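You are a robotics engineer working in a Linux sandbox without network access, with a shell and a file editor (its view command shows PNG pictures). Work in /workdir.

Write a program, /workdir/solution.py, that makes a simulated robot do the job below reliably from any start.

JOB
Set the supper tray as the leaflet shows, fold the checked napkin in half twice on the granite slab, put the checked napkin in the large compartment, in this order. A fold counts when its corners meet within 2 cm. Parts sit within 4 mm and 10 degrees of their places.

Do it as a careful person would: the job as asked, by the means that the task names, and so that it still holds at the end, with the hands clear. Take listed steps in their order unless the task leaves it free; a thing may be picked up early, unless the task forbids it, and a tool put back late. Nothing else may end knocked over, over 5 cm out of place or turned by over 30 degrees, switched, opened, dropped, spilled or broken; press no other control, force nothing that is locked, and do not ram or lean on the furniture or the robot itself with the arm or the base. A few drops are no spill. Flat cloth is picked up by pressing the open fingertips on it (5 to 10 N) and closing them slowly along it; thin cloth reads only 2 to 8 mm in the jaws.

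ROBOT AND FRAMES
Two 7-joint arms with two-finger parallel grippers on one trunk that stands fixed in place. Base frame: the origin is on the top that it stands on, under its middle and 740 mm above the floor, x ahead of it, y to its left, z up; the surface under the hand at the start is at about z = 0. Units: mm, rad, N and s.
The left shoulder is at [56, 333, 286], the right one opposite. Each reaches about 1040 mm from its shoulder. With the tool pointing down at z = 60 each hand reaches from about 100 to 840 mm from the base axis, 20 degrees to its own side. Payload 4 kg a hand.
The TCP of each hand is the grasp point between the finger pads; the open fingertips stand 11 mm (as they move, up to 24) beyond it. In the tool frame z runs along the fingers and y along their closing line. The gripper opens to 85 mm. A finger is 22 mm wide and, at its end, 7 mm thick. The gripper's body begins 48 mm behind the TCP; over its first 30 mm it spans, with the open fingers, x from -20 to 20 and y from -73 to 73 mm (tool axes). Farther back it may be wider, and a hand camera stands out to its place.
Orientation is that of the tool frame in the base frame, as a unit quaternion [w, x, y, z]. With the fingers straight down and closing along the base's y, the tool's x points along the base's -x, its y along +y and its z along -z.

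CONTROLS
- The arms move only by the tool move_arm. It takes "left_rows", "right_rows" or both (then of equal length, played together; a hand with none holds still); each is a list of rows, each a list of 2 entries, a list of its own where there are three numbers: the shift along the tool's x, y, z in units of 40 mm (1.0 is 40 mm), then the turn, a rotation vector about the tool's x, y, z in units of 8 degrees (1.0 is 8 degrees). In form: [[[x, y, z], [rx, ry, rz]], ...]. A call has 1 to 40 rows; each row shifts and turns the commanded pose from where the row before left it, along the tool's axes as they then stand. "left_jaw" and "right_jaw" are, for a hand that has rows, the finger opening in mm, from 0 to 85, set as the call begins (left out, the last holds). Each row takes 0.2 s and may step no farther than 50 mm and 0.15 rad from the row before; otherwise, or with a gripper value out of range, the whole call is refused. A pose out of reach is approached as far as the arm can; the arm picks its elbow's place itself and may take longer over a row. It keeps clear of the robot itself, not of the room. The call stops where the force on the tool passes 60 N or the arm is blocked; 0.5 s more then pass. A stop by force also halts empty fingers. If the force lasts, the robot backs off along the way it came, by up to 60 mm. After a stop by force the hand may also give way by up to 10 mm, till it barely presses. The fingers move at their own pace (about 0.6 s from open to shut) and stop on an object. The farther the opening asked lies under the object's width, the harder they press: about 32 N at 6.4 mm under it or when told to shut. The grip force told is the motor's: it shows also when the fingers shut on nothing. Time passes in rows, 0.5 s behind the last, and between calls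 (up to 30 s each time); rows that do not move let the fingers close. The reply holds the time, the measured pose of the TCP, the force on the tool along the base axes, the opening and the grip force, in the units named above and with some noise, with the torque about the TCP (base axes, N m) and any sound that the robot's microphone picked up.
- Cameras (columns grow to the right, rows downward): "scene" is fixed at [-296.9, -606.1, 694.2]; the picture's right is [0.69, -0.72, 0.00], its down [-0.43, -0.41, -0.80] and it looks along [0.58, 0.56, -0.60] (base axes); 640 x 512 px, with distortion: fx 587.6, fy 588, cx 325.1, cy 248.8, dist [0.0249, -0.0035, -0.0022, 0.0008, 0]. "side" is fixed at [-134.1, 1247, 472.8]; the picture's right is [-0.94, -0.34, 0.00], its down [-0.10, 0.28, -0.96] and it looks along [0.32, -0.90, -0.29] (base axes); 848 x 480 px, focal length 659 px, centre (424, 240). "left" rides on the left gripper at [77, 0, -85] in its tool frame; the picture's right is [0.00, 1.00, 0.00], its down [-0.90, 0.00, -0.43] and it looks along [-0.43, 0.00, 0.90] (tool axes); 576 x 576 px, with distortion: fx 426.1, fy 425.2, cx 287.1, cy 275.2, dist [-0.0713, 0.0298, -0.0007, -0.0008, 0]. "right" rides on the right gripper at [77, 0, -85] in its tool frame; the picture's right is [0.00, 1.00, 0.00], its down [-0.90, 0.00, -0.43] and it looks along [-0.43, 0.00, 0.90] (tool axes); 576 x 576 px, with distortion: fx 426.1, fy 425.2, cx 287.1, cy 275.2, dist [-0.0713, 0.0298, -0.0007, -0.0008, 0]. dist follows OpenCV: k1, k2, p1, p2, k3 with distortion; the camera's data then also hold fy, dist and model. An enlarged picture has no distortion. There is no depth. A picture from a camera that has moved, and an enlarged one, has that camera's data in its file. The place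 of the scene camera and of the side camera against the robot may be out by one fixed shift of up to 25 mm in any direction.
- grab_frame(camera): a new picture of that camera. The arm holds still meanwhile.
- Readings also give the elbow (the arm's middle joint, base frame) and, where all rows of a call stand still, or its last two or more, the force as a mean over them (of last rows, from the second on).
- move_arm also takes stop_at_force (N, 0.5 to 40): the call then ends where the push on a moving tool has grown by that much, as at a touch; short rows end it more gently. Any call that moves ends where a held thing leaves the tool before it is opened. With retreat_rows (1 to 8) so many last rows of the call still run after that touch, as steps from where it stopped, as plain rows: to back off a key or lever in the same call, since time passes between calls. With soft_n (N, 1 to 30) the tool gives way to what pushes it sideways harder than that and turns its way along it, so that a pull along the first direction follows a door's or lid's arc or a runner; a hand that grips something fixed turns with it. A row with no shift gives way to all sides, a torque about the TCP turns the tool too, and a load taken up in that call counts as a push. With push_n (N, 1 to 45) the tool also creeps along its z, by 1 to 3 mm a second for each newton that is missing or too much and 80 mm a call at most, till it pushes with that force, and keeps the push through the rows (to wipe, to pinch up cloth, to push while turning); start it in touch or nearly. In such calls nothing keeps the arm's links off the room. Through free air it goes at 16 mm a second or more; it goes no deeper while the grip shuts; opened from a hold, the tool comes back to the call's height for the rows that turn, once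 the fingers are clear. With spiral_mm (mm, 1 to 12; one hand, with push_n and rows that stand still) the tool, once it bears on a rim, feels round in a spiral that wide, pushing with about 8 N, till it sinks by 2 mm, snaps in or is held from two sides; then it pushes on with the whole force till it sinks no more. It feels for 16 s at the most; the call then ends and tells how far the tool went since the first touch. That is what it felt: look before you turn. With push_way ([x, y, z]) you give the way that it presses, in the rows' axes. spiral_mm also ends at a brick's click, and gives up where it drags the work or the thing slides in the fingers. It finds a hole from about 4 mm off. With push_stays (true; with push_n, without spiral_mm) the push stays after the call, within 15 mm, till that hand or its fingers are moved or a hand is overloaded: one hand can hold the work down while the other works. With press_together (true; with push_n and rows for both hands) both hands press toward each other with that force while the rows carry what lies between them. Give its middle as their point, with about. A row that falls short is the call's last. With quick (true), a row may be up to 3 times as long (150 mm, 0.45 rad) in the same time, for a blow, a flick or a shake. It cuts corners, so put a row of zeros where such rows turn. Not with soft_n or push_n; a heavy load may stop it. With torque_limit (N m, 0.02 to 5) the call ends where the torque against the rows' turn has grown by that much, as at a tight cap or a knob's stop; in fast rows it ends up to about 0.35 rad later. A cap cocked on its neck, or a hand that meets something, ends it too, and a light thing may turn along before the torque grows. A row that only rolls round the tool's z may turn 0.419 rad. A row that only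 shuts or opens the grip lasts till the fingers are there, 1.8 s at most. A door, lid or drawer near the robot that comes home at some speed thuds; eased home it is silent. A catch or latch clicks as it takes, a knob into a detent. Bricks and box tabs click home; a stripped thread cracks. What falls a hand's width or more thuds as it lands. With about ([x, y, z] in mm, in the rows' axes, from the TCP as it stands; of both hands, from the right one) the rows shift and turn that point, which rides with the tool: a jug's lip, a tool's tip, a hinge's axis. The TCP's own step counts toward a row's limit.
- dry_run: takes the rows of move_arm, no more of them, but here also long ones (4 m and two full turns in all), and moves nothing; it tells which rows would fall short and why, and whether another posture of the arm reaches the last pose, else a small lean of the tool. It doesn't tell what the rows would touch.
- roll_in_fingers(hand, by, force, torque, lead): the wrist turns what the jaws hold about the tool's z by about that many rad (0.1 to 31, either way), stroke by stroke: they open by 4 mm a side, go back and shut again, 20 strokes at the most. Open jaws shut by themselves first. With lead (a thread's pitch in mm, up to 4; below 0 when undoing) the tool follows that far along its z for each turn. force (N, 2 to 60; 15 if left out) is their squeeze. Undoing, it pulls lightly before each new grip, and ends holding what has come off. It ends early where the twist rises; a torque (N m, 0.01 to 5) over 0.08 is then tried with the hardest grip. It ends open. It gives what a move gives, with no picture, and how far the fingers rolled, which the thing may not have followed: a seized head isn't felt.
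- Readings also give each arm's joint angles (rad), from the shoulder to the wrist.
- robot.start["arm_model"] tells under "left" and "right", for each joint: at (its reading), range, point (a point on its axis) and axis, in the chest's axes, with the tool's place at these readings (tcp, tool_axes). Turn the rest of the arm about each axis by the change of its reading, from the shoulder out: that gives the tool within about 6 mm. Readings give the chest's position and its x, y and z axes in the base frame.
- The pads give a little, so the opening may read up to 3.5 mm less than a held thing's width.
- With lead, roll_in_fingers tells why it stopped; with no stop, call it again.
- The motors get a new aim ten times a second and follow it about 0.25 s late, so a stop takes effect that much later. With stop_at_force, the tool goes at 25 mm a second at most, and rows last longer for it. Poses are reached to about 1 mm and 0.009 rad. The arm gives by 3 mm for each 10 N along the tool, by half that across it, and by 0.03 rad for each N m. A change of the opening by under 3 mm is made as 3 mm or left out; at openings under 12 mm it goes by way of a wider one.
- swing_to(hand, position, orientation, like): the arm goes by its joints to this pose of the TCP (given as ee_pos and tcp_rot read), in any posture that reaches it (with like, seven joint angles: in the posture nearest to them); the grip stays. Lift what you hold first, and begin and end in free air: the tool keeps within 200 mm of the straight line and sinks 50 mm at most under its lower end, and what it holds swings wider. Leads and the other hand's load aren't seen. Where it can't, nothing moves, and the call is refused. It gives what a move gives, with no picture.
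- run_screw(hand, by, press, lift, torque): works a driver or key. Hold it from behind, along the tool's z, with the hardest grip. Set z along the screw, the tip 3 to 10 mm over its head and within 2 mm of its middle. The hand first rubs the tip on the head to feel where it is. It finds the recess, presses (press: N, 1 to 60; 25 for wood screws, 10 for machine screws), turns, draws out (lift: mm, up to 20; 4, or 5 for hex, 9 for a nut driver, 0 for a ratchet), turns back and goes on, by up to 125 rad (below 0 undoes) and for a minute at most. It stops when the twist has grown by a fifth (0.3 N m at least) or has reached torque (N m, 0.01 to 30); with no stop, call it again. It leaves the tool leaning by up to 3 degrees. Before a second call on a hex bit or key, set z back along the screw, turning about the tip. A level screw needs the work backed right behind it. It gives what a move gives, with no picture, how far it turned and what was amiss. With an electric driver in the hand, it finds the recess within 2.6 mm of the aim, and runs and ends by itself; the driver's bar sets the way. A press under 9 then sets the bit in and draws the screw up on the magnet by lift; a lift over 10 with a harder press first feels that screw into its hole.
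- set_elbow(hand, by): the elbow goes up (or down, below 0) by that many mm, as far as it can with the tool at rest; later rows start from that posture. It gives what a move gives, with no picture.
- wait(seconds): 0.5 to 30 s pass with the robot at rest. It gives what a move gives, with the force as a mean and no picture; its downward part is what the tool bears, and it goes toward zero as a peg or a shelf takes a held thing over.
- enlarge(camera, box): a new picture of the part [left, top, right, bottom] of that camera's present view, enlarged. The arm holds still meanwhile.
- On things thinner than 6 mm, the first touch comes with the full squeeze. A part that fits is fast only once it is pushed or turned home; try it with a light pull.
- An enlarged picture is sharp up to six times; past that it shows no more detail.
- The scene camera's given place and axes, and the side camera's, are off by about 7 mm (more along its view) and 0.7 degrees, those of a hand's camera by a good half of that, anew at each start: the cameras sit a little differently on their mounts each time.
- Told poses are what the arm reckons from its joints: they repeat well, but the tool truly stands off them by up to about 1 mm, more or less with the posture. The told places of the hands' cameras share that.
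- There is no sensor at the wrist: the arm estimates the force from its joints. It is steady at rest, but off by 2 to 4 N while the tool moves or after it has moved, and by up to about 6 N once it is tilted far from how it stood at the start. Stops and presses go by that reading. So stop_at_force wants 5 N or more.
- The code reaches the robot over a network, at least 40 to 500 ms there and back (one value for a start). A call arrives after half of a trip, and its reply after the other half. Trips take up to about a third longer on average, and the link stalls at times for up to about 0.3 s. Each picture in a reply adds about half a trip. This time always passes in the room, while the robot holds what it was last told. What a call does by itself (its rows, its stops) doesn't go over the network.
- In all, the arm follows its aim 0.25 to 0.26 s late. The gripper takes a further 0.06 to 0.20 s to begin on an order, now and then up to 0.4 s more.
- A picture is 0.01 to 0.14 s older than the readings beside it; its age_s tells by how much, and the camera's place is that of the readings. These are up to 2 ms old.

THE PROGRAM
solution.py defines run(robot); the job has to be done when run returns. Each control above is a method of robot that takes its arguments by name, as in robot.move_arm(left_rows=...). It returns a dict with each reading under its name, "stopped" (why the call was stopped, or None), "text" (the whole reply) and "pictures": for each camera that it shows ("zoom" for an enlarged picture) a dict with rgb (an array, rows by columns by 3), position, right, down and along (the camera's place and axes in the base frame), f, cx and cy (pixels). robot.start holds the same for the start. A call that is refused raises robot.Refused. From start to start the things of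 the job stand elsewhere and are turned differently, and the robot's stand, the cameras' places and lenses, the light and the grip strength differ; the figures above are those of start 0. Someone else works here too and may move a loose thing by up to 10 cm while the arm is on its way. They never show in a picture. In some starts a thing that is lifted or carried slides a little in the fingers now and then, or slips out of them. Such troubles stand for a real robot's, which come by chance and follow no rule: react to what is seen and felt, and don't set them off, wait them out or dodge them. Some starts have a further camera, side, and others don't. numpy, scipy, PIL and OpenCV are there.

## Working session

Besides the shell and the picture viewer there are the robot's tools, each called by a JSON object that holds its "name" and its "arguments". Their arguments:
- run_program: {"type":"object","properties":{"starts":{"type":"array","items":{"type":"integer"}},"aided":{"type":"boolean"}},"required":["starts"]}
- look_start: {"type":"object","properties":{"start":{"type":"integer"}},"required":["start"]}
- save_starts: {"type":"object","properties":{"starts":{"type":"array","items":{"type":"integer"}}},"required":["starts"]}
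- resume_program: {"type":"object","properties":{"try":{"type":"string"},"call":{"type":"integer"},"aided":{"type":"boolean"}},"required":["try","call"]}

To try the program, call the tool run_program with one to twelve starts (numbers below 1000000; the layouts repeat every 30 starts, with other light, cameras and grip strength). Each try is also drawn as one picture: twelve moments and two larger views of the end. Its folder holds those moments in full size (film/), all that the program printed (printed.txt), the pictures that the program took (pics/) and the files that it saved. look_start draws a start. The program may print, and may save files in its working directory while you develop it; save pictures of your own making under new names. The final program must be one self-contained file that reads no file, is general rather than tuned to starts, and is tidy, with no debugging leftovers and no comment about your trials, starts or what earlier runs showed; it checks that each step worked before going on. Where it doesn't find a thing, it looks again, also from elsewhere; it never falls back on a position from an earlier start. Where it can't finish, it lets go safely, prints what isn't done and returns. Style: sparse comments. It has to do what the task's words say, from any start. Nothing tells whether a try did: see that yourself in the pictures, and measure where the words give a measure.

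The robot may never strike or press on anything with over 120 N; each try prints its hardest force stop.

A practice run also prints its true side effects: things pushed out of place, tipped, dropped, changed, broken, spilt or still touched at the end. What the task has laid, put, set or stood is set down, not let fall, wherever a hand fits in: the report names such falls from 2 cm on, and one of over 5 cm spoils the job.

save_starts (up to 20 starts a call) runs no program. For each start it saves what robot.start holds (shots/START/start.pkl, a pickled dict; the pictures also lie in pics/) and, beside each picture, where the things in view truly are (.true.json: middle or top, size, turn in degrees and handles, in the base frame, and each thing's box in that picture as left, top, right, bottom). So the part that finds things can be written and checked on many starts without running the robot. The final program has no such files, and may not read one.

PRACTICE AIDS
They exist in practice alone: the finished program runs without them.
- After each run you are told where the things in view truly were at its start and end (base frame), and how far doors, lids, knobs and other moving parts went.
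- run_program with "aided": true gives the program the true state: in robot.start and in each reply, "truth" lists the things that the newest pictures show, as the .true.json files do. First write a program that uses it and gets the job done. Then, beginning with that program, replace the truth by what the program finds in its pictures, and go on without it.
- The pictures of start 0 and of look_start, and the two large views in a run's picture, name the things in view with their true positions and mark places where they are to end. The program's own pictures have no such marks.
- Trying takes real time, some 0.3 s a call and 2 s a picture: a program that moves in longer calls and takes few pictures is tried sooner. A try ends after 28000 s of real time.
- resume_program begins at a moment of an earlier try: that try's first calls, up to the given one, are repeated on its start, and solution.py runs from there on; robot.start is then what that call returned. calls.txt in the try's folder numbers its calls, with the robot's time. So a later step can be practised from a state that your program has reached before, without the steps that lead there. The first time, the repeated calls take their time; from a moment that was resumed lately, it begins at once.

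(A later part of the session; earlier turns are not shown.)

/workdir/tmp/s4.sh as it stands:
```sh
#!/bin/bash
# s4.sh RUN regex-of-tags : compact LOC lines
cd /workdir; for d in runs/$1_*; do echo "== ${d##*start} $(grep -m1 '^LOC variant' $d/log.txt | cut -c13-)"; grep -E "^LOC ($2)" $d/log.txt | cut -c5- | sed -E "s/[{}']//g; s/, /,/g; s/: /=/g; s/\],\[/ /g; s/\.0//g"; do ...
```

{"name": "run_program", "arguments": {"starts": [5040,5070,5100,5130,5160,5191,5223,5253,5283,5311,5343,5371], "aided": true}}

```text
start 5040: the program ran to its end; ended at 74 s after 32 calls; force stops 0; side effects: none; picture: runs/022_start5040/film.png
truly, at the start (base frame, mm): soup cup middle [277.0, 378.0, 34.0], turned -109.0 degrees; soup cup cover middle [344.0, 318.0, 17.0], turned -93.0 degrees; salt pot middle [447.0, 454.0, 27.0], turned 125.0 degrees; pepper pot middle [530.0, 531.0, 27.0], turned -140.0 degrees; relish dish middle [460.0, 334.0, 16.0], turned -91.0 degrees; beech soup spoon middle [193.0, 418.0, 7.0], turned -59.0 degrees; checked napkin middle [371.0, -241.0, 8.0], its own corners [[209.0, -69.0, 9.0], [202.0, -392.0, 9.0], [525.0, -406.0, 9.0], [532.0, -82.0, 9.0]], 100% lying open; granite slab top [371.0, -240.0, 8.0], turned -91.0 degrees; large compartment top [301.0, 161.0, 6.0], turned -91.0 degrees; leaflet middle [646.0, 176.0, 133.0], turned -91.0 degrees; supper tray middle [357.0, 130.0, 9.0], turned -91.0 degrees; empanada middle [422.0, 624.0, 23.0], turned -88.0 degrees; empanada middle [340.0, 626.0, 23.0], turned -97.0 degrees; walnut board middle [340.0, 626.0, 6.0], turned -91.0 degrees; empanada middle [258.0, 627.0, 23.0], turned -86.0 degrees
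truly, at the end (base frame, mm): soup cup middle [277.0, 378.0, 34.0], turned -109.0 degrees; soup cup cover middle [344.0, 318.0, 17.0], turned -93.0 degrees; salt pot middle [447.0, 454.0, 27.0], turned 125.0 degrees; pepper pot middle [530.0, 531.0, 27.0], turned -140.0 degrees; relish dish middle [460.0, 334.0, 16.0], turned -91.0 degrees; beech soup spoon middle [193.0, 418.0, 7.0], turned -59.0 degrees; checked napkin middle [444.0, -304.0, 17.0], its own corners [[456.0, -172.0, 12.0], [412.0, -385.0, 23.0], [513.0, -371.0, 9.0], [459.0, -172.0, 9.0]], 31% lying open; granite slab top [371.0, -240.0, 8.0], turned -91.0 degrees; large compartment top [301.0, 161.0, 6.0], turned -91.0 degrees

start 5070: the program ran to its end; ended at 85 s after 33 calls; force stops 0; side effects: none; picture: runs/022_start5070/film.png
truly, at the start (base frame, mm): soup cup middle [277.0, 378.0, 34.0], turned -109.0 degrees; soup cup cover middle [344.0, 318.0, 17.0], turned -93.0 degrees; salt pot middle [447.0, 454.0, 27.0], turned 125.0 degrees; pepper pot middle [530.0, 531.0, 27.0], turned -140.0 degrees; relish dish middle [460.0, 334.0, 16.0], turned -91.0 degrees; beech soup spoon middle [193.0, 418.0, 7.0], turned -59.0 degrees; checked napkin middle [371.0, -241.0, 8.0], its own corners [[209.0, -69.0, 9.0], [202.0, -392.0, 9.0], [525.0, -406.0, 9.0], [532.0, -82.0, 9.0]], 100% lying open; granite slab top [371.0, -240.0, 8.0], turned -91.0 degrees; large compartment top [301.0, 161.0, 6.0], turned -91.0 degrees; supper tray middle [357.0, 130.0, 9.0], turned -91.0 degrees; leaflet middle [646.0, 176.0, 133.0], turned -91.0 degrees
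truly, at the end (base frame, mm): soup cup middle [277.0, 378.0, 34.0], turned -109.0 degrees; soup cup cover middle [344.0, 318.0, 17.0], turned -93.0 degrees; salt pot middle [447.0, 454.0, 27.0], turned 125.0 degrees; pepper pot middle [530.0, 531.0, 27.0], turned -140.0 degrees; relish dish middle [460.0, 334.0, 16.0], turned -91.0 degrees; beech soup spoon middle [193.0, 418.0, 7.0], turned -59.0 degrees; checked napkin middle [428.0, -221.0, 11.0], its own corners [[514.0, -76.0, 21.0], [305.0, -283.0, 9.0], [527.0, -385.0, 9.0], [521.0, -62.0, 9.0]], 59% lying open; granite slab top [371.0, -240.0, 8.0], turned -91.0 degrees; large compartment top [301.0, 161.0, 6.0], turned -91.0 degrees

start 5100: the program ran to its end; ended at 76 s after 34 calls; force stops 0; side effects: none; picture: runs/022_start5100/film.png
truly, at the start (base frame, mm): soup cup middle [277.0, 378.0, 34.0], turned -109.0 degrees; soup cup cover middle [344.0, 318.0, 17.0], turned -93.0 degrees; salt pot middle [447.0, 454.0, 27.0], turned 125.0 degrees; pepper pot middle [530.0, 531.0, 27.0], turned -140.0 degrees; relish dish middle [460.0, 334.0, 16.0], turned -91.0 degrees; beech soup spoon middle [193.0, 418.0, 7.0], turned -59.0 degrees; checked napkin middle [371.0, -241.0, 8.0], its own corners [[209.0, -69.0, 9.0], [202.0, -392.0, 9.0], [525.0, -406.0, 9.0], [532.0, -82.0, 9.0]], 100% lying open; granite slab top [371.0, -240.0, 8.0], turned -91.0 degrees; large compartment top [301.0, 161.0, 6.0], turned -91.0 degrees; leaflet middle [646.0, 176.0, 133.0], turned -91.0 degrees; supper tray middle [357.0, 130.0, 9.0], turned -91.0 degrees; empanada middle [422.0, 624.0, 23.0], turned -88.0 degrees
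truly, at the end (base frame, mm): soup cup middle [277.0, 378.0, 34.0], turned -109.0 degrees; soup cup cover middle [344.0, 318.0, 17.0], turned -93.0 degrees; salt pot middle [447.0, 454.0, 27.0], turned 125.0 degrees; pepper pot middle [530.0, 531.0, 27.0], turned -140.0 degrees; relish dish middle [460.0, 334.0, 16.0], turned -91.0 degrees; beech soup spoon middle [193.0, 418.0, 7.0], turned -59.0 degrees; checked napkin middle [437.0, -259.0, 13.0], its own corners [[507.0, -128.0, 15.0], [377.0, -308.0, 26.0], [532.0, -290.0, 10.0], [505.0, -100.0, 9.0]], 49% lying open; granite slab top [371.0, -240.0, 8.0], turned -91.0 degrees; large compartment top [301.0, 161.0, 6.0], turned -91.0 degrees

start 5130: the program ran to its end; ended at 76 s after 32 calls; force stops 0; side effects: none; picture: runs/022_start5130/film.png
truly, at the start (base frame, mm): soup cup middle [277.0, 378.0, 34.0], turned -109.0 degrees; soup cup cover middle [344.0, 318.0, 17.0], turned -93.0 degrees; salt pot middle [447.0, 454.0, 27.0], turned 125.0 degrees; pepper pot middle [530.0, 531.0, 27.0], turned -140.0 degrees; relish dish middle [460.0, 334.0, 16.0], turned -91.0 degrees; beech soup spoon middle [193.0, 418.0, 7.0], turned -59.0 degrees; checked napkin middle [371.0, -241.0, 8.0], its own corners [[209.0, -69.0, 9.0], [202.0, -392.0, 9.0], [525.0, -406.0, 9.0], [532.0, -82.0, 9.0]], 100% lying open; granite slab top [371.0, -240.0, 8.0], turned -91.0 degrees; large compartment top [301.0, 161.0, 6.0], turned -91.0 degrees; leaflet middle [646.0, 176.0, 133.0], turned -91.0 degrees; supper tray middle [357.0, 130.0, 9.0], turned -91.0 degrees; empanada middle [422.0, 624.0, 23.0], turned -88.0 degrees; empanada middle [340.0, 626.0, 23.0], turned -97.0 degrees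; walnut board middle [340.0, 626.0, 6.0], turned -91.0 degrees
truly, at the end (base frame, mm): soup cup middle [277.0, 378.0, 34.0], turned -109.0 degrees; soup cup cover middle [344.0, 318.0, 17.0], turned -93.0 degrees; salt pot middle [447.0, 454.0, 27.0], turned 125.0 degrees; pepper pot middle [530.0, 531.0, 27.0], turned -140.0 degrees; relish dish middle [460.0, 334.0, 16.0], turned -91.0 degrees; beech soup spoon middle [193.0, 418.0, 7.0], turned -59.0 degrees; checked napkin middle [438.0, -233.0, 16.0], its own corners [[538.0, -133.0, 9.0], [381.0, -324.0, 10.0], [513.0, -397.0, 9.0], [509.0, -74.0, 9.0]], 47% lying open; granite slab top [371.0, -240.0, 8.0], turned -91.0 degrees; large compartment top [301.0, 161.0, 6.0], turned -91.0 degrees

start 5160: the program ran to its end; ended at 85 s after 32 calls; force stops 0; side effects: none; picture: runs/022_start5160/film.png
truly, at the start (base frame, mm): soup cup middle [277.0, 378.0, 34.0], turned -109.0 degrees; soup cup cover middle [344.0, 318.0, 17.0], turned -93.0 degrees; salt pot middle [447.0, 454.0, 27.0], turned 125.0 degrees; pepper pot middle [530.0, 531.0, 27.0], turned -140.0 degrees; relish dish middle [460.0, 334.0, 16.0], turned -91.0 degrees; beech soup spoon middle [193.0, 418.0, 7.0], turned -59.0 degrees; checked napkin middle [371.0, -241.0, 8.0], its own corners [[209.0, -69.0, 9.0], [202.0, -392.0, 9.0], [525.0, -406.0, 9.0], [532.0, -82.0, 9.0]], 100% lying open; granite slab top [371.0, -240.0, 8.0], turned -91.0 degrees; large compartment top [301.0, 161.0, 6.0], turned -91.0 degrees; leaflet middle [646.0, 176.0, 133.0], turned -91.0 degrees; empanada middle [422.0, 624.0, 23.0], turned -88.0 degrees; supper tray middle [357.0, 130.0, 9.0], turned -91.0 degrees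; empanada middle [340.0, 626.0, 23.0], turned -97.0 degrees; walnut board middle [340.0, 626.0, 6.0], turned -91.0 degrees; empanada middle [258.0, 627.0, 23.0], turned -86.0 degrees
truly, at the end (base frame, mm): soup cup middle [277.0, 378.0, 34.0], turned -109.0 degrees; soup cup cover middle [344.0, 318.0, 17.0], turned -93.0 degrees; salt pot middle [447.0, 454.0, 27.0], turned 125.0 degrees; pepper pot middle [530.0, 531.0, 27.0], turned -140.0 degrees; relish dish middle [460.0, 334.0, 16.0], turned -91.0 degrees; beech soup spoon middle [193.0, 418.0, 7.0], turned -59.0 degrees; checked napkin middle [437.0, -294.0, 17.0], its own corners [[456.0, -168.0, 11.0], [411.0, -367.0, 9.0], [500.0, -412.0, 9.0], [457.0, -176.0, 9.0]], 30% lying open; granite slab top [371.0, -240.0, 8.0], turned -91.0 degrees; large compartment top [301.0, 161.0, 6.0], turned -91.0 degrees

start 5191: the program ran to its end; ended at 94 s after 35 calls; force stops 0; side effects: none; picture: runs/022_start5191/film.png
truly, at the start (base frame, mm): soup cup middle [119.0, -215.0, 34.0], turned -61.0 degrees; soup cup cover middle [304.0, -238.0, 17.0], turned -103.0 degrees; salt pot middle [503.0, -54.0, 27.0], turned 155.0 degrees; pepper pot middle [505.0, -152.0, 27.0], turned -71.0 degrees; relish dish middle [434.0, -202.0, 16.0], turned -82.0 degrees; beech soup spoon middle [233.0, -122.0, 7.0], turned -121.0 degrees; checked napkin middle [371.0, -806.0, 8.0], its own corners [[209.0, -634.0, 9.0], [202.0, -958.0, 9.0], [525.0, -972.0, 9.0], [532.0, -648.0, 9.0]], 100% lying open; granite slab top [371.0, -806.0, 8.0], turned -91.0 degrees; large compartment top [301.0, -404.0, 6.0], turned -91.0 degrees; empanada middle [422.0, 59.0, 23.0], turned -88.0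 degrees; empanada middle [340.0, 60.0, 23.0], turned -97.0 degrees; walnut board middle [340.0, 60.0, 6.0], turned -91.0 degrees; empanada middle [258.0, 61.0, 23.0], turned -86.0 degrees; white pizza box inner wall middle [352.0, 198.0, 2.0], turned to 0.0 degrees (shut 90.0, open 0.0); supper tray middle [357.0, -435.0, 9.0], turned -91.0 degrees; white pizza box wall top middle [352.0, 225.0, 2.0], turned to -0.0 degrees (shut 90.0, open 0.0)
truly, at the end (base frame, mm): soup cup middle [119.0, -215.0, 34.0], turned -61.0 degrees; soup cup cover middle [304.0, -238.0, 17.0], turned -103.0 degrees; salt pot middle [503.0, -54.0, 27.0], turned 155.0 degrees; pepper pot middle [505.0, -152.0, 27.0], turned -71.0 degrees; relish dish middle [434.0, -202.0, 16.0], turned -82.0 degrees; beech soup spoon middle [233.0, -122.0, 7.0], turned -121.0 degrees; checked napkin middle [437.0, -800.0, 16.0], its own corners [[546.0, -714.0, 9.0], [363.0, -898.0, 10.0], [513.0, -960.0, 9.0], [509.0, -638.0, 9.0]], 47% lying open; granite slab top [371.0, -806.0, 8.0], turned -91.0 degrees; large compartment top [301.0, -404.0, 6.0], turned -91.0 degrees
truly, parts that move: white pizza box inner wall turns from 90 (shut) to 0 (open) degrees: 0 at the start, 0 to 0 on the way, 0 at the end; white pizza box wall top turns from 90 (shut) to 0 (open) degrees: -0 at the start, -0 to -0 on the way, -0 at the end

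start 5223: the program ran to its end; ended at 100 s after 40 calls; force stops 0; side effects: none; picture: runs/022_start5223/film.png
truly, at the start (base frame, mm): soup cup middle [98.0, -72.0, 34.0], turned -141.0 degrees; soup cup cover middle [260.0, -11.0, 17.0], turned -125.0 degrees; salt pot middle [429.0, 120.0, 27.0], turned 133.0 degrees; pepper pot middle [475.0, 150.0, 27.0], turned -144.0 degrees; relish dish middle [401.0, -43.0, 16.0], turned -117.0 degrees; beech soup spoon middle [228.0, 78.0, 7.0], turned -80.0 degrees; checked napkin middle [371.0, -594.0, 8.0], its own corners [[209.0, -422.0, 9.0], [202.0, -746.0, 9.0], [525.0, -759.0, 9.0], [532.0, -436.0, 9.0]], 100% lying open; granite slab top [371.0, -593.0, 8.0], turned -91.0 degrees; large compartment top [301.0, -192.0, 6.0], turned -91.0 degrees; leaflet middle [646.0, -178.0, 133.0], turned -91.0 degrees; supper tray middle [357.0, -223.0, 9.0], turned -91.0 degrees; empanada middle [422.0, 271.0, 23.0], turned -88.0 degrees
truly, at the end (base frame, mm): soup cup middle [98.0, -72.0, 34.0], turned -141.0 degrees; soup cup cover middle [260.0, -11.0, 17.0], turned -125.0 degrees; salt pot middle [429.0, 120.0, 27.0], turned 133.0 degrees; pepper pot middle [475.0, 150.0, 27.0], turned -144.0 degrees; relish dish middle [401.0, -43.0, 16.0], turned -117.0 degrees; beech soup spoon middle [228.0, 78.0, 7.0], turned -80.0 degrees; checked napkin middle [443.0, -606.0, 10.0], its own corners [[533.0, -451.0, 9.0], [514.0, -761.0, 10.0], [517.0, -765.0, 9.0], [519.0, -444.0, 9.0]], 53% lying open; granite slab top [371.0, -593.0, 8.0], turned -91.0 degrees; large compartment top [301.0, -192.0, 6.0], turned -91.0 degrees

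start 5253: the program ran to its end; ended at 111 s after 45 calls; force stops 0; side effects: none; picture: runs/022_start5253/film.png
truly, at the start (base frame, mm): soup cup middle [98.0, -72.0, 34.0], turned -141.0 degrees; soup cup cover middle [260.0, -11.0, 17.0], turned -125.0 degrees; salt pot middle [429.0, 120.0, 27.0], turned 133.0 degrees; pepper pot middle [475.0, 150.0, 27.0], turned -144.0 degrees; relish dish middle [401.0, -43.0, 16.0], turned -117.0 degrees; beech soup spoon middle [228.0, 78.0, 7.0], turned -80.0 degrees; checked napkin middle [371.0, -594.0, 8.0], its own corners [[209.0, -422.0, 9.0], [202.0, -746.0, 9.0], [525.0, -759.0, 9.0], [532.0, -436.0, 9.0]], 100% lying open; granite slab top [371.0, -593.0, 8.0], turned -91.0 degrees; large compartment top [301.0, -192.0, 6.0], turned -91.0 degrees; leaflet middle [646.0, -178.0, 133.0], turned -91.0 degrees; supper tray middle [357.0, -223.0, 9.0], turned -91.0 degrees
truly, at the end (base frame, mm): soup cup middle [98.0, -72.0, 34.0], turned -141.0 degrees; soup cup cover middle [260.0, -11.0, 17.0], turned -125.0 degrees; salt pot middle [429.0, 120.0, 27.0], turned 133.0 degrees; pepper pot middle [475.0, 150.0, 27.0], turned -144.0 degrees; relish dish middle [401.0, -43.0, 16.0], turned -117.0 degrees; beech soup spoon middle [228.0, 78.0, 7.0], turned -80.0 degrees; checked napkin middle [452.0, -559.0, 20.0], its own corners [[497.0, -473.0, 9.0], [433.0, -625.0, 10.0], [442.0, -666.0, 9.0], [519.0, -475.0, 9.0]], 28% lying open; granite slab top [371.0, -593.0, 8.0], turned -91.0 degrees; large compartment top [301.0, -192.0, 6.0], turned -91.0 degrees
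truly, parts that move: white pizza box left back ear turns from 90 (shut) to 0 (open) degrees: 0 at the start, 0 to 0 on the way, 0 at the end

start 5283: the program ran to its end; ended at 125 s after 50 calls; force stops 0; side effects: none; picture: runs/022_start5283/film.png
truly, at the start (base frame, mm): soup cup middle [98.0, -72.0, 34.0], turned -141.0 degrees; soup cup cover middle [260.0, -11.0, 17.0], turned -125.0 degrees; salt pot middle [429.0, 120.0, 27.0], turned 133.0 degrees; pepper pot middle [475.0, 150.0, 27.0], turned -144.0 degrees; relish dish middle [401.0, -43.0, 16.0], turned -117.0 degrees; beech soup spoon middle [228.0, 78.0, 7.0], turned -80.0 degrees; checked napkin middle [371.0, -594.0, 8.0], its own corners [[209.0, -422.0, 9.0], [202.0, -746.0, 9.0], [525.0, -759.0, 9.0], [532.0, -436.0, 9.0]], 100% lying open; granite slab top [371.0, -593.0, 8.0], turned -91.0 degrees; large compartment top [301.0, -192.0, 6.0], turned -91.0 degrees; leaflet middle [646.0, -178.0, 133.0], turned -91.0 degrees; supper tray middle [357.0, -223.0, 9.0], turned -91.0 degrees; empanada middle [422.0, 271.0, 23.0], turned -88.0 degrees
truly, at the end (base frame, mm): soup cup middle [98.0, -72.0, 34.0], turned -141.0 degrees; soup cup cover middle [260.0, -11.0, 17.0], turned -125.0 degrees; salt pot middle [429.0, 120.0, 27.0], turned 133.0 degrees; pepper pot middle [475.0, 150.0, 27.0], turned -144.0 degrees; relish dish middle [401.0, -43.0, 16.0], turned -117.0 degrees; beech soup spoon middle [228.0, 78.0, 7.0], turned -80.0 degrees; checked napkin middle [440.0, -680.0, 14.0], its own corners [[473.0, -550.0, 9.0], [485.0, -775.0, 10.0], [504.0, -778.0, 9.0], [463.0, -552.0, 9.0]], 32% lying open; granite slab top [371.0, -593.0, 8.0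], turned -91.0 degrees; large compartment top [301.0, -192.0, 6.0], turned -91.0 degrees
truly, parts that move: white pizza box back wall turns from 90 (shut) to 0 (open) degrees: -0 at the start, -0 to -0 on the way, -0 at the end; white pizza box lid turns from 90 (shut) to 0 (open) degrees: 0 at the start, 0 to 0 on the way, 0 at the end; white pizza box right lid wing turns from 90 (shut) to 0 (open) degrees: 0 at the start, 0 to 0 on the way, 0 at the end; white pizza box right back ear turns from 90 (shut) to 0 (open) degrees: 0 at the start, 0 to 0 on the way, 0 at the end; white pizza box lid flap turns from 90 (shut) to 0 (open) degrees: 0 at the start, 0 to 0 on the way, 0 at the end; white pizza box right side turns from 90 (shut) to 0 (open) degrees: 0 at the start, 0 to 0 on the way, 0 at the end

start 5311: the program ran to its end; ended at 79 s after 33 calls; force stops 0; side effects: none; picture: runs/022_start5311/film.png
truly, at the start (base frame, mm): soup cup middle [119.0, -215.0, 34.0], turned -61.0 degrees; soup cup cover middle [304.0, -238.0, 17.0], turned -103.0 degrees; salt pot middle [503.0, -54.0, 27.0], turned 155.0 degrees; pepper pot middle [505.0, -152.0, 27.0], turned -71.0 degrees; relish dish middle [434.0, -202.0, 16.0], turned -82.0 degrees; beech soup spoon middle [233.0, -122.0, 7.0], turned -121.0 degrees; checked napkin middle [371.0, -806.0, 8.0], its own corners [[209.0, -634.0, 9.0], [202.0, -958.0, 9.0], [525.0, -972.0, 9.0], [532.0, -648.0, 9.0]], 100% lying open; granite slab top [371.0, -806.0, 8.0], turned -91.0 degrees; large compartment top [301.0, -404.0, 6.0], turned -91.0 degrees; empanada middle [422.0, 59.0, 23.0], turned -88.0 degrees; empanada middle [340.0, 60.0, 23.0], turned -97.0 degrees;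 walnut board middle [340.0, 60.0, 6.0], turned -91.0 degrees; empanada middle [258.0, 61.0, 23.0], turned -86.0 degrees; leaflet middle [646.0, -390.0, 133.0], turned -91.0 degrees; supper tray middle [357.0, -435.0, 9.0], turned -91.0 degrees; white pizza box inner wall middle [352.0, 198.0, 2.0], turned to 0.0 degrees (shut 90.0, open 0.0)
truly, at the end (base frame, mm): soup cup middle [119.0, -215.0, 34.0], turned -61.0 degrees; soup cup cover middle [304.0, -238.0, 17.0], turned -103.0 degrees; salt pot middle [503.0, -54.0, 27.0], turned 155.0 degrees; pepper pot middle [505.0, -152.0, 27.0], turned -71.0 degrees; relish dish middle [434.0, -202.0, 16.0], turned -82.0 degrees; beech soup spoon middle [233.0, -122.0, 7.0], turned -121.0 degrees; checked napkin middle [452.0, -817.0, 14.0], its own corners [[511.0, -675.0, 9.0], [378.0, -904.0, 22.0], [581.0, -960.0, 5.0], [494.0, -653.0, 9.0]], 51% lying open; granite slab top [371.0, -806.0, 8.0], turned -91.0 degrees; large compartment top [301.0, -404.0, 6.0], turned -91.0 degrees
truly, parts that move: white pizza box inner wall turns from 90 (shut) to 0 (open) degrees: 0 at the start, 0 to 0 on the way, 0 at the end

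start 5343: the program ran to its end; ended at 120 s after 50 calls; force stops 0; side effects: none; picture: runs/022_start5343/film.png
truly, at the start (base frame, mm): soup cup middle [98.0, -72.0, 34.0], turned -141.0 degrees; soup cup cover middle [260.0, -11.0, 17.0], turned -125.0 degrees; salt pot middle [429.0, 120.0, 27.0], turned 133.0 degrees; pepper pot middle [475.0, 150.0, 27.0], turned -144.0 degrees; relish dish middle [401.0, -43.0, 16.0], turned -117.0 degrees; beech soup spoon middle [228.0, 78.0, 7.0], turned -80.0 degrees; checked napkin middle [371.0, -594.0, 8.0], its own corners [[209.0, -422.0, 9.0], [202.0, -746.0, 9.0], [525.0, -759.0, 9.0], [532.0, -436.0, 9.0]], 100% lying open; granite slab top [371.0, -593.0, 8.0], turned -91.0 degrees; large compartment top [301.0, -192.0, 6.0], turned -91.0 degrees; supper tray middle [357.0, -223.0, 9.0], turned -91.0 degrees; leaflet middle [646.0, -178.0, 133.0], turned -91.0 degrees; empanada middle [422.0, 271.0, 23.0], turned -88.0 degrees; empanada middle [340.0, 272.0, 23.0], turned -97.0 degrees; walnut board middle [340.0, 272.0, 6.0], turned -91.0 degrees; empanada middle [258.0, 273.0, 23.0], turned -86.0 degrees
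truly, at the end (base frame, mm): soup cup middle [98.0, -72.0, 34.0], turned -141.0 degrees; soup cup cover middle [260.0, -11.0, 17.0], turned -125.0 degrees; salt pot middle [429.0, 120.0, 27.0], turned 133.0 degrees; pepper pot middle [475.0, 150.0, 27.0], turned -144.0 degrees; relish dish middle [401.0, -43.0, 16.0], turned -117.0 degrees; beech soup spoon middle [228.0, 78.0, 7.0], turned -80.0 degrees; checked napkin middle [436.0, -681.0, 14.0], its own corners [[468.0, -545.0, 10.0], [481.0, -784.0, 10.0], [486.0, -806.0, 9.0], [466.0, -554.0, 9.0]], 34% lying open; granite slab top [371.0, -593.0, 8.0], turned -91.0 degrees; large compartment top [301.0, -192.0, 6.0], turned -91.0 degrees
truly, parts that move: white pizza box left back ear turns from 90 (shut) to 0 (open) degrees: 0 at the start, 0 to 0 on the way, 0 at the end; white pizza box left lid wing turns from 90 (shut) to 0 (open) degrees: 0 at the start, 0 to 0 on the way, 0 at the end

start 5371: the program ran to its end; ended at 82 s after 33 calls; force stops 0; side effects: none; picture: runs/022_start5371/film.png
truly, at the start (base frame, mm): soup cup middle [119.0, -215.0, 34.0], turned -61.0 degrees; soup cup cover middle [304.0, -238.0, 17.0], turned -103.0 degrees; salt pot middle [503.0, -54.0, 27.0], turned 155.0 degrees; pepper pot middle [505.0, -152.0, 27.0], turned -71.0 degrees; relish dish middle [434.0, -202.0, 16.0], turned -82.0 degrees; beech soup spoon middle [233.0, -122.0, 7.0], turned -121.0 degrees; checked napkin middle [371.0, -806.0, 8.0], its own corners [[209.0, -634.0, 9.0], [202.0, -958.0, 9.0], [525.0, -972.0, 9.0], [532.0, -648.0, 9.0]], 100% lying open; granite slab top [371.0, -806.0, 8.0], turned -91.0 degrees; large compartment top [301.0, -404.0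, 6.0], turned -91.0 degrees; empanada middle [422.0, 59.0, 23.0], turned -88.0 degrees; empanada middle [340.0, 60.0, 23.0], turned -97.0 degrees; walnut board middle [340.0, 60.0, 6.0], turned -91.0 degrees; empanada middle [258.0, 61.0, 23.0], turned -86.0 degrees; supper tray middle [357.0, -435.0, 9.0], turned -91.0 degrees; leaflet middle [646.0, -390.0, 133.0], turned -91.0 degrees; white pizza box inner wall middle [352.0, 198.0, 2.0], turned to 0.0 degrees (shut 90.0, open 0.0)
truly, at the end (base frame, mm): soup cup middle [119.0, -215.0, 34.0], turned -61.0 degrees; soup cup cover middle [304.0, -238.0, 17.0], turned -103.0 degrees; salt pot middle [503.0, -54.0, 27.0], turned 155.0 degrees; pepper pot middle [505.0, -152.0, 27.0], turned -71.0 degrees; relish dish middle [434.0, -202.0, 16.0], turned -82.0 degrees; beech soup spoon middle [233.0, -122.0, 7.0], turned -121.0 degrees; checked napkin middle [439.0, -841.0, 18.0], its own corners [[460.0, -750.0, 10.0], [370.0, -902.0, 22.0], [511.0, -907.0, 9.0], [460.0, -757.0, 9.0]], 27% lying open; granite slab top [371.0, -806.0, 8.0], turned -91.0 degrees; large compartment top [301.0, -404.0, 6.0], turned -91.0 degrees
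truly, parts that move: white pizza box inner wall turns from 90 (shut) to 0 (open) degrees: 0 at the start, 0 to 0 on the way, 0 at the end
```

```bash
cd /workdir; tmp/s4.sh 022 "one|two|mended|c-end|slip|unre|kept" | sed -E 's/\[\[[^]]*\]\] //'; for d in runs/022_*; do grep -h -o "'gap': [0-9.]*" $d/log.txt | cut -c8- | tr '\n' ' '; echo -n '| '; done
```

```text
== 5040 (0, -15, None, 74, 0, -3) (16, 26, 1, 30, 0.9, 25, -8, -12, -5) (30, 1)
one top 30 [-4,-10] [-25,-115] sp 327 
mended top 50 [0,-3] [16,-101] sp 218 
== 5070 (-10, -15, None, 74, 0, -3) (16, 32, 0, 30, 0.9, 25, -8, -12, -5) (30, 0)
one top 33 [13,-8] [-90,-232] sp 323 
mended top 34 [14,-7] [-97,-224] sp 323 
== 5100 (-10, -22, 0, 74, 0, -6) (16, 26, 1, 30, 0.8, 25, -8, -12, -5) (38, 0)
one top 37 [9,-8] [-106,-232] sp 323 
mended top 38 [28,3] [21,-155] sp 244 
== 5130 (-18, -20, None, 74, 0, -3) (24, 32, 0, 30, 0.8, 30, -14, -8, -5) (30, 1)
one top 33 [-6,-2] [-62,-165] sp 329 
mended top 50 [58,30] [-70,-134] sp 323 
== 5160 (0, -22, 0, 74, 0, -6) (16, 26, 1, 30, 0.9, 25, -8, -12, -5) (30, 0)
one top 38 [3,-4] [-19,-106] sp 323 
mended top 53 [-8,-1] [-43,-90] sp 247 
== 5191 (-10, -20, None, 64, 0, -3) (16, 32, 0, 30, 0.9, 25, -8, -12, -5) (38, 0)
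one top 33 [-10,-3] [-56,-158] sp 333 
mended top 52 [75,39] [-59,-151] sp 322 
== 5223 (0, -15, None, 74, 0, -3) (16, 26, 1, 30, 0.8, 25, -8, -12, -5) (30, 1)
one top 27 [5,-3] [-8,14] sp 323 
== 5253 (-10, -15, None, 74, 0, -3) (24, 32, 0, 30, 0.8, 30, -14, -8, -5) (30, 0)
one top 29 [4,-50] [-12,-44] sp 325 
slipped
mended top 29 [3,-48] [-14,-42] sp 323 
mended top 53 [41,-10] [2,-22] sp 205 
== 5283 (-10, -22, 0, 74, 0, -6) (16, 26, 1, 30, 0.9, 25, -8, -12, -5) (38, 0)
one top 28 [10,-68] [-15,14] sp 323 
mended top 43 [1,-21] [2,10] sp 226 
== 5311 (-18, -20, None, 74, 0, -3) (16, 32, 0, 30, 0.9, 25, -8, -12, -5) (30, 1)
one top 40 [-4,3] [-51,-158] sp 327 
mended top 45 [22,17] [-52,-204] sp 319 
== 5343 (0, -22, 0, 74, 0, -6) (16, 26, 1, 30, 0.8, 25, -8, -12, -5) (30, 0)
one top 27 [16,-68] [-8,14] sp 323 
mended top 38 [21,-8] [9,1] sp 258 
== 5371 (-10, -20, None, 64, 0, -3) (24, 32, 0, 30, 0.8, 30, -14, -8, -5) (38, 0)
one top 42 [-4,0] [-51,-154] sp 327 
mended top 50 [-7,0] [-2,-141] sp 176 
2.0 6.0 | 2.1 0.0 | 2.0 2.0 | 2.0 3.2 | 1.9 4.0 | 1.9 1.9 | 2.1 0.0 0.0 | 2.2 5.0 3.6 | 2.0 2.0 0.0 0.0 | 2.0 7.2 | 1.9 3.5 0.0 0.0 | 2.1 3.9 | 
```

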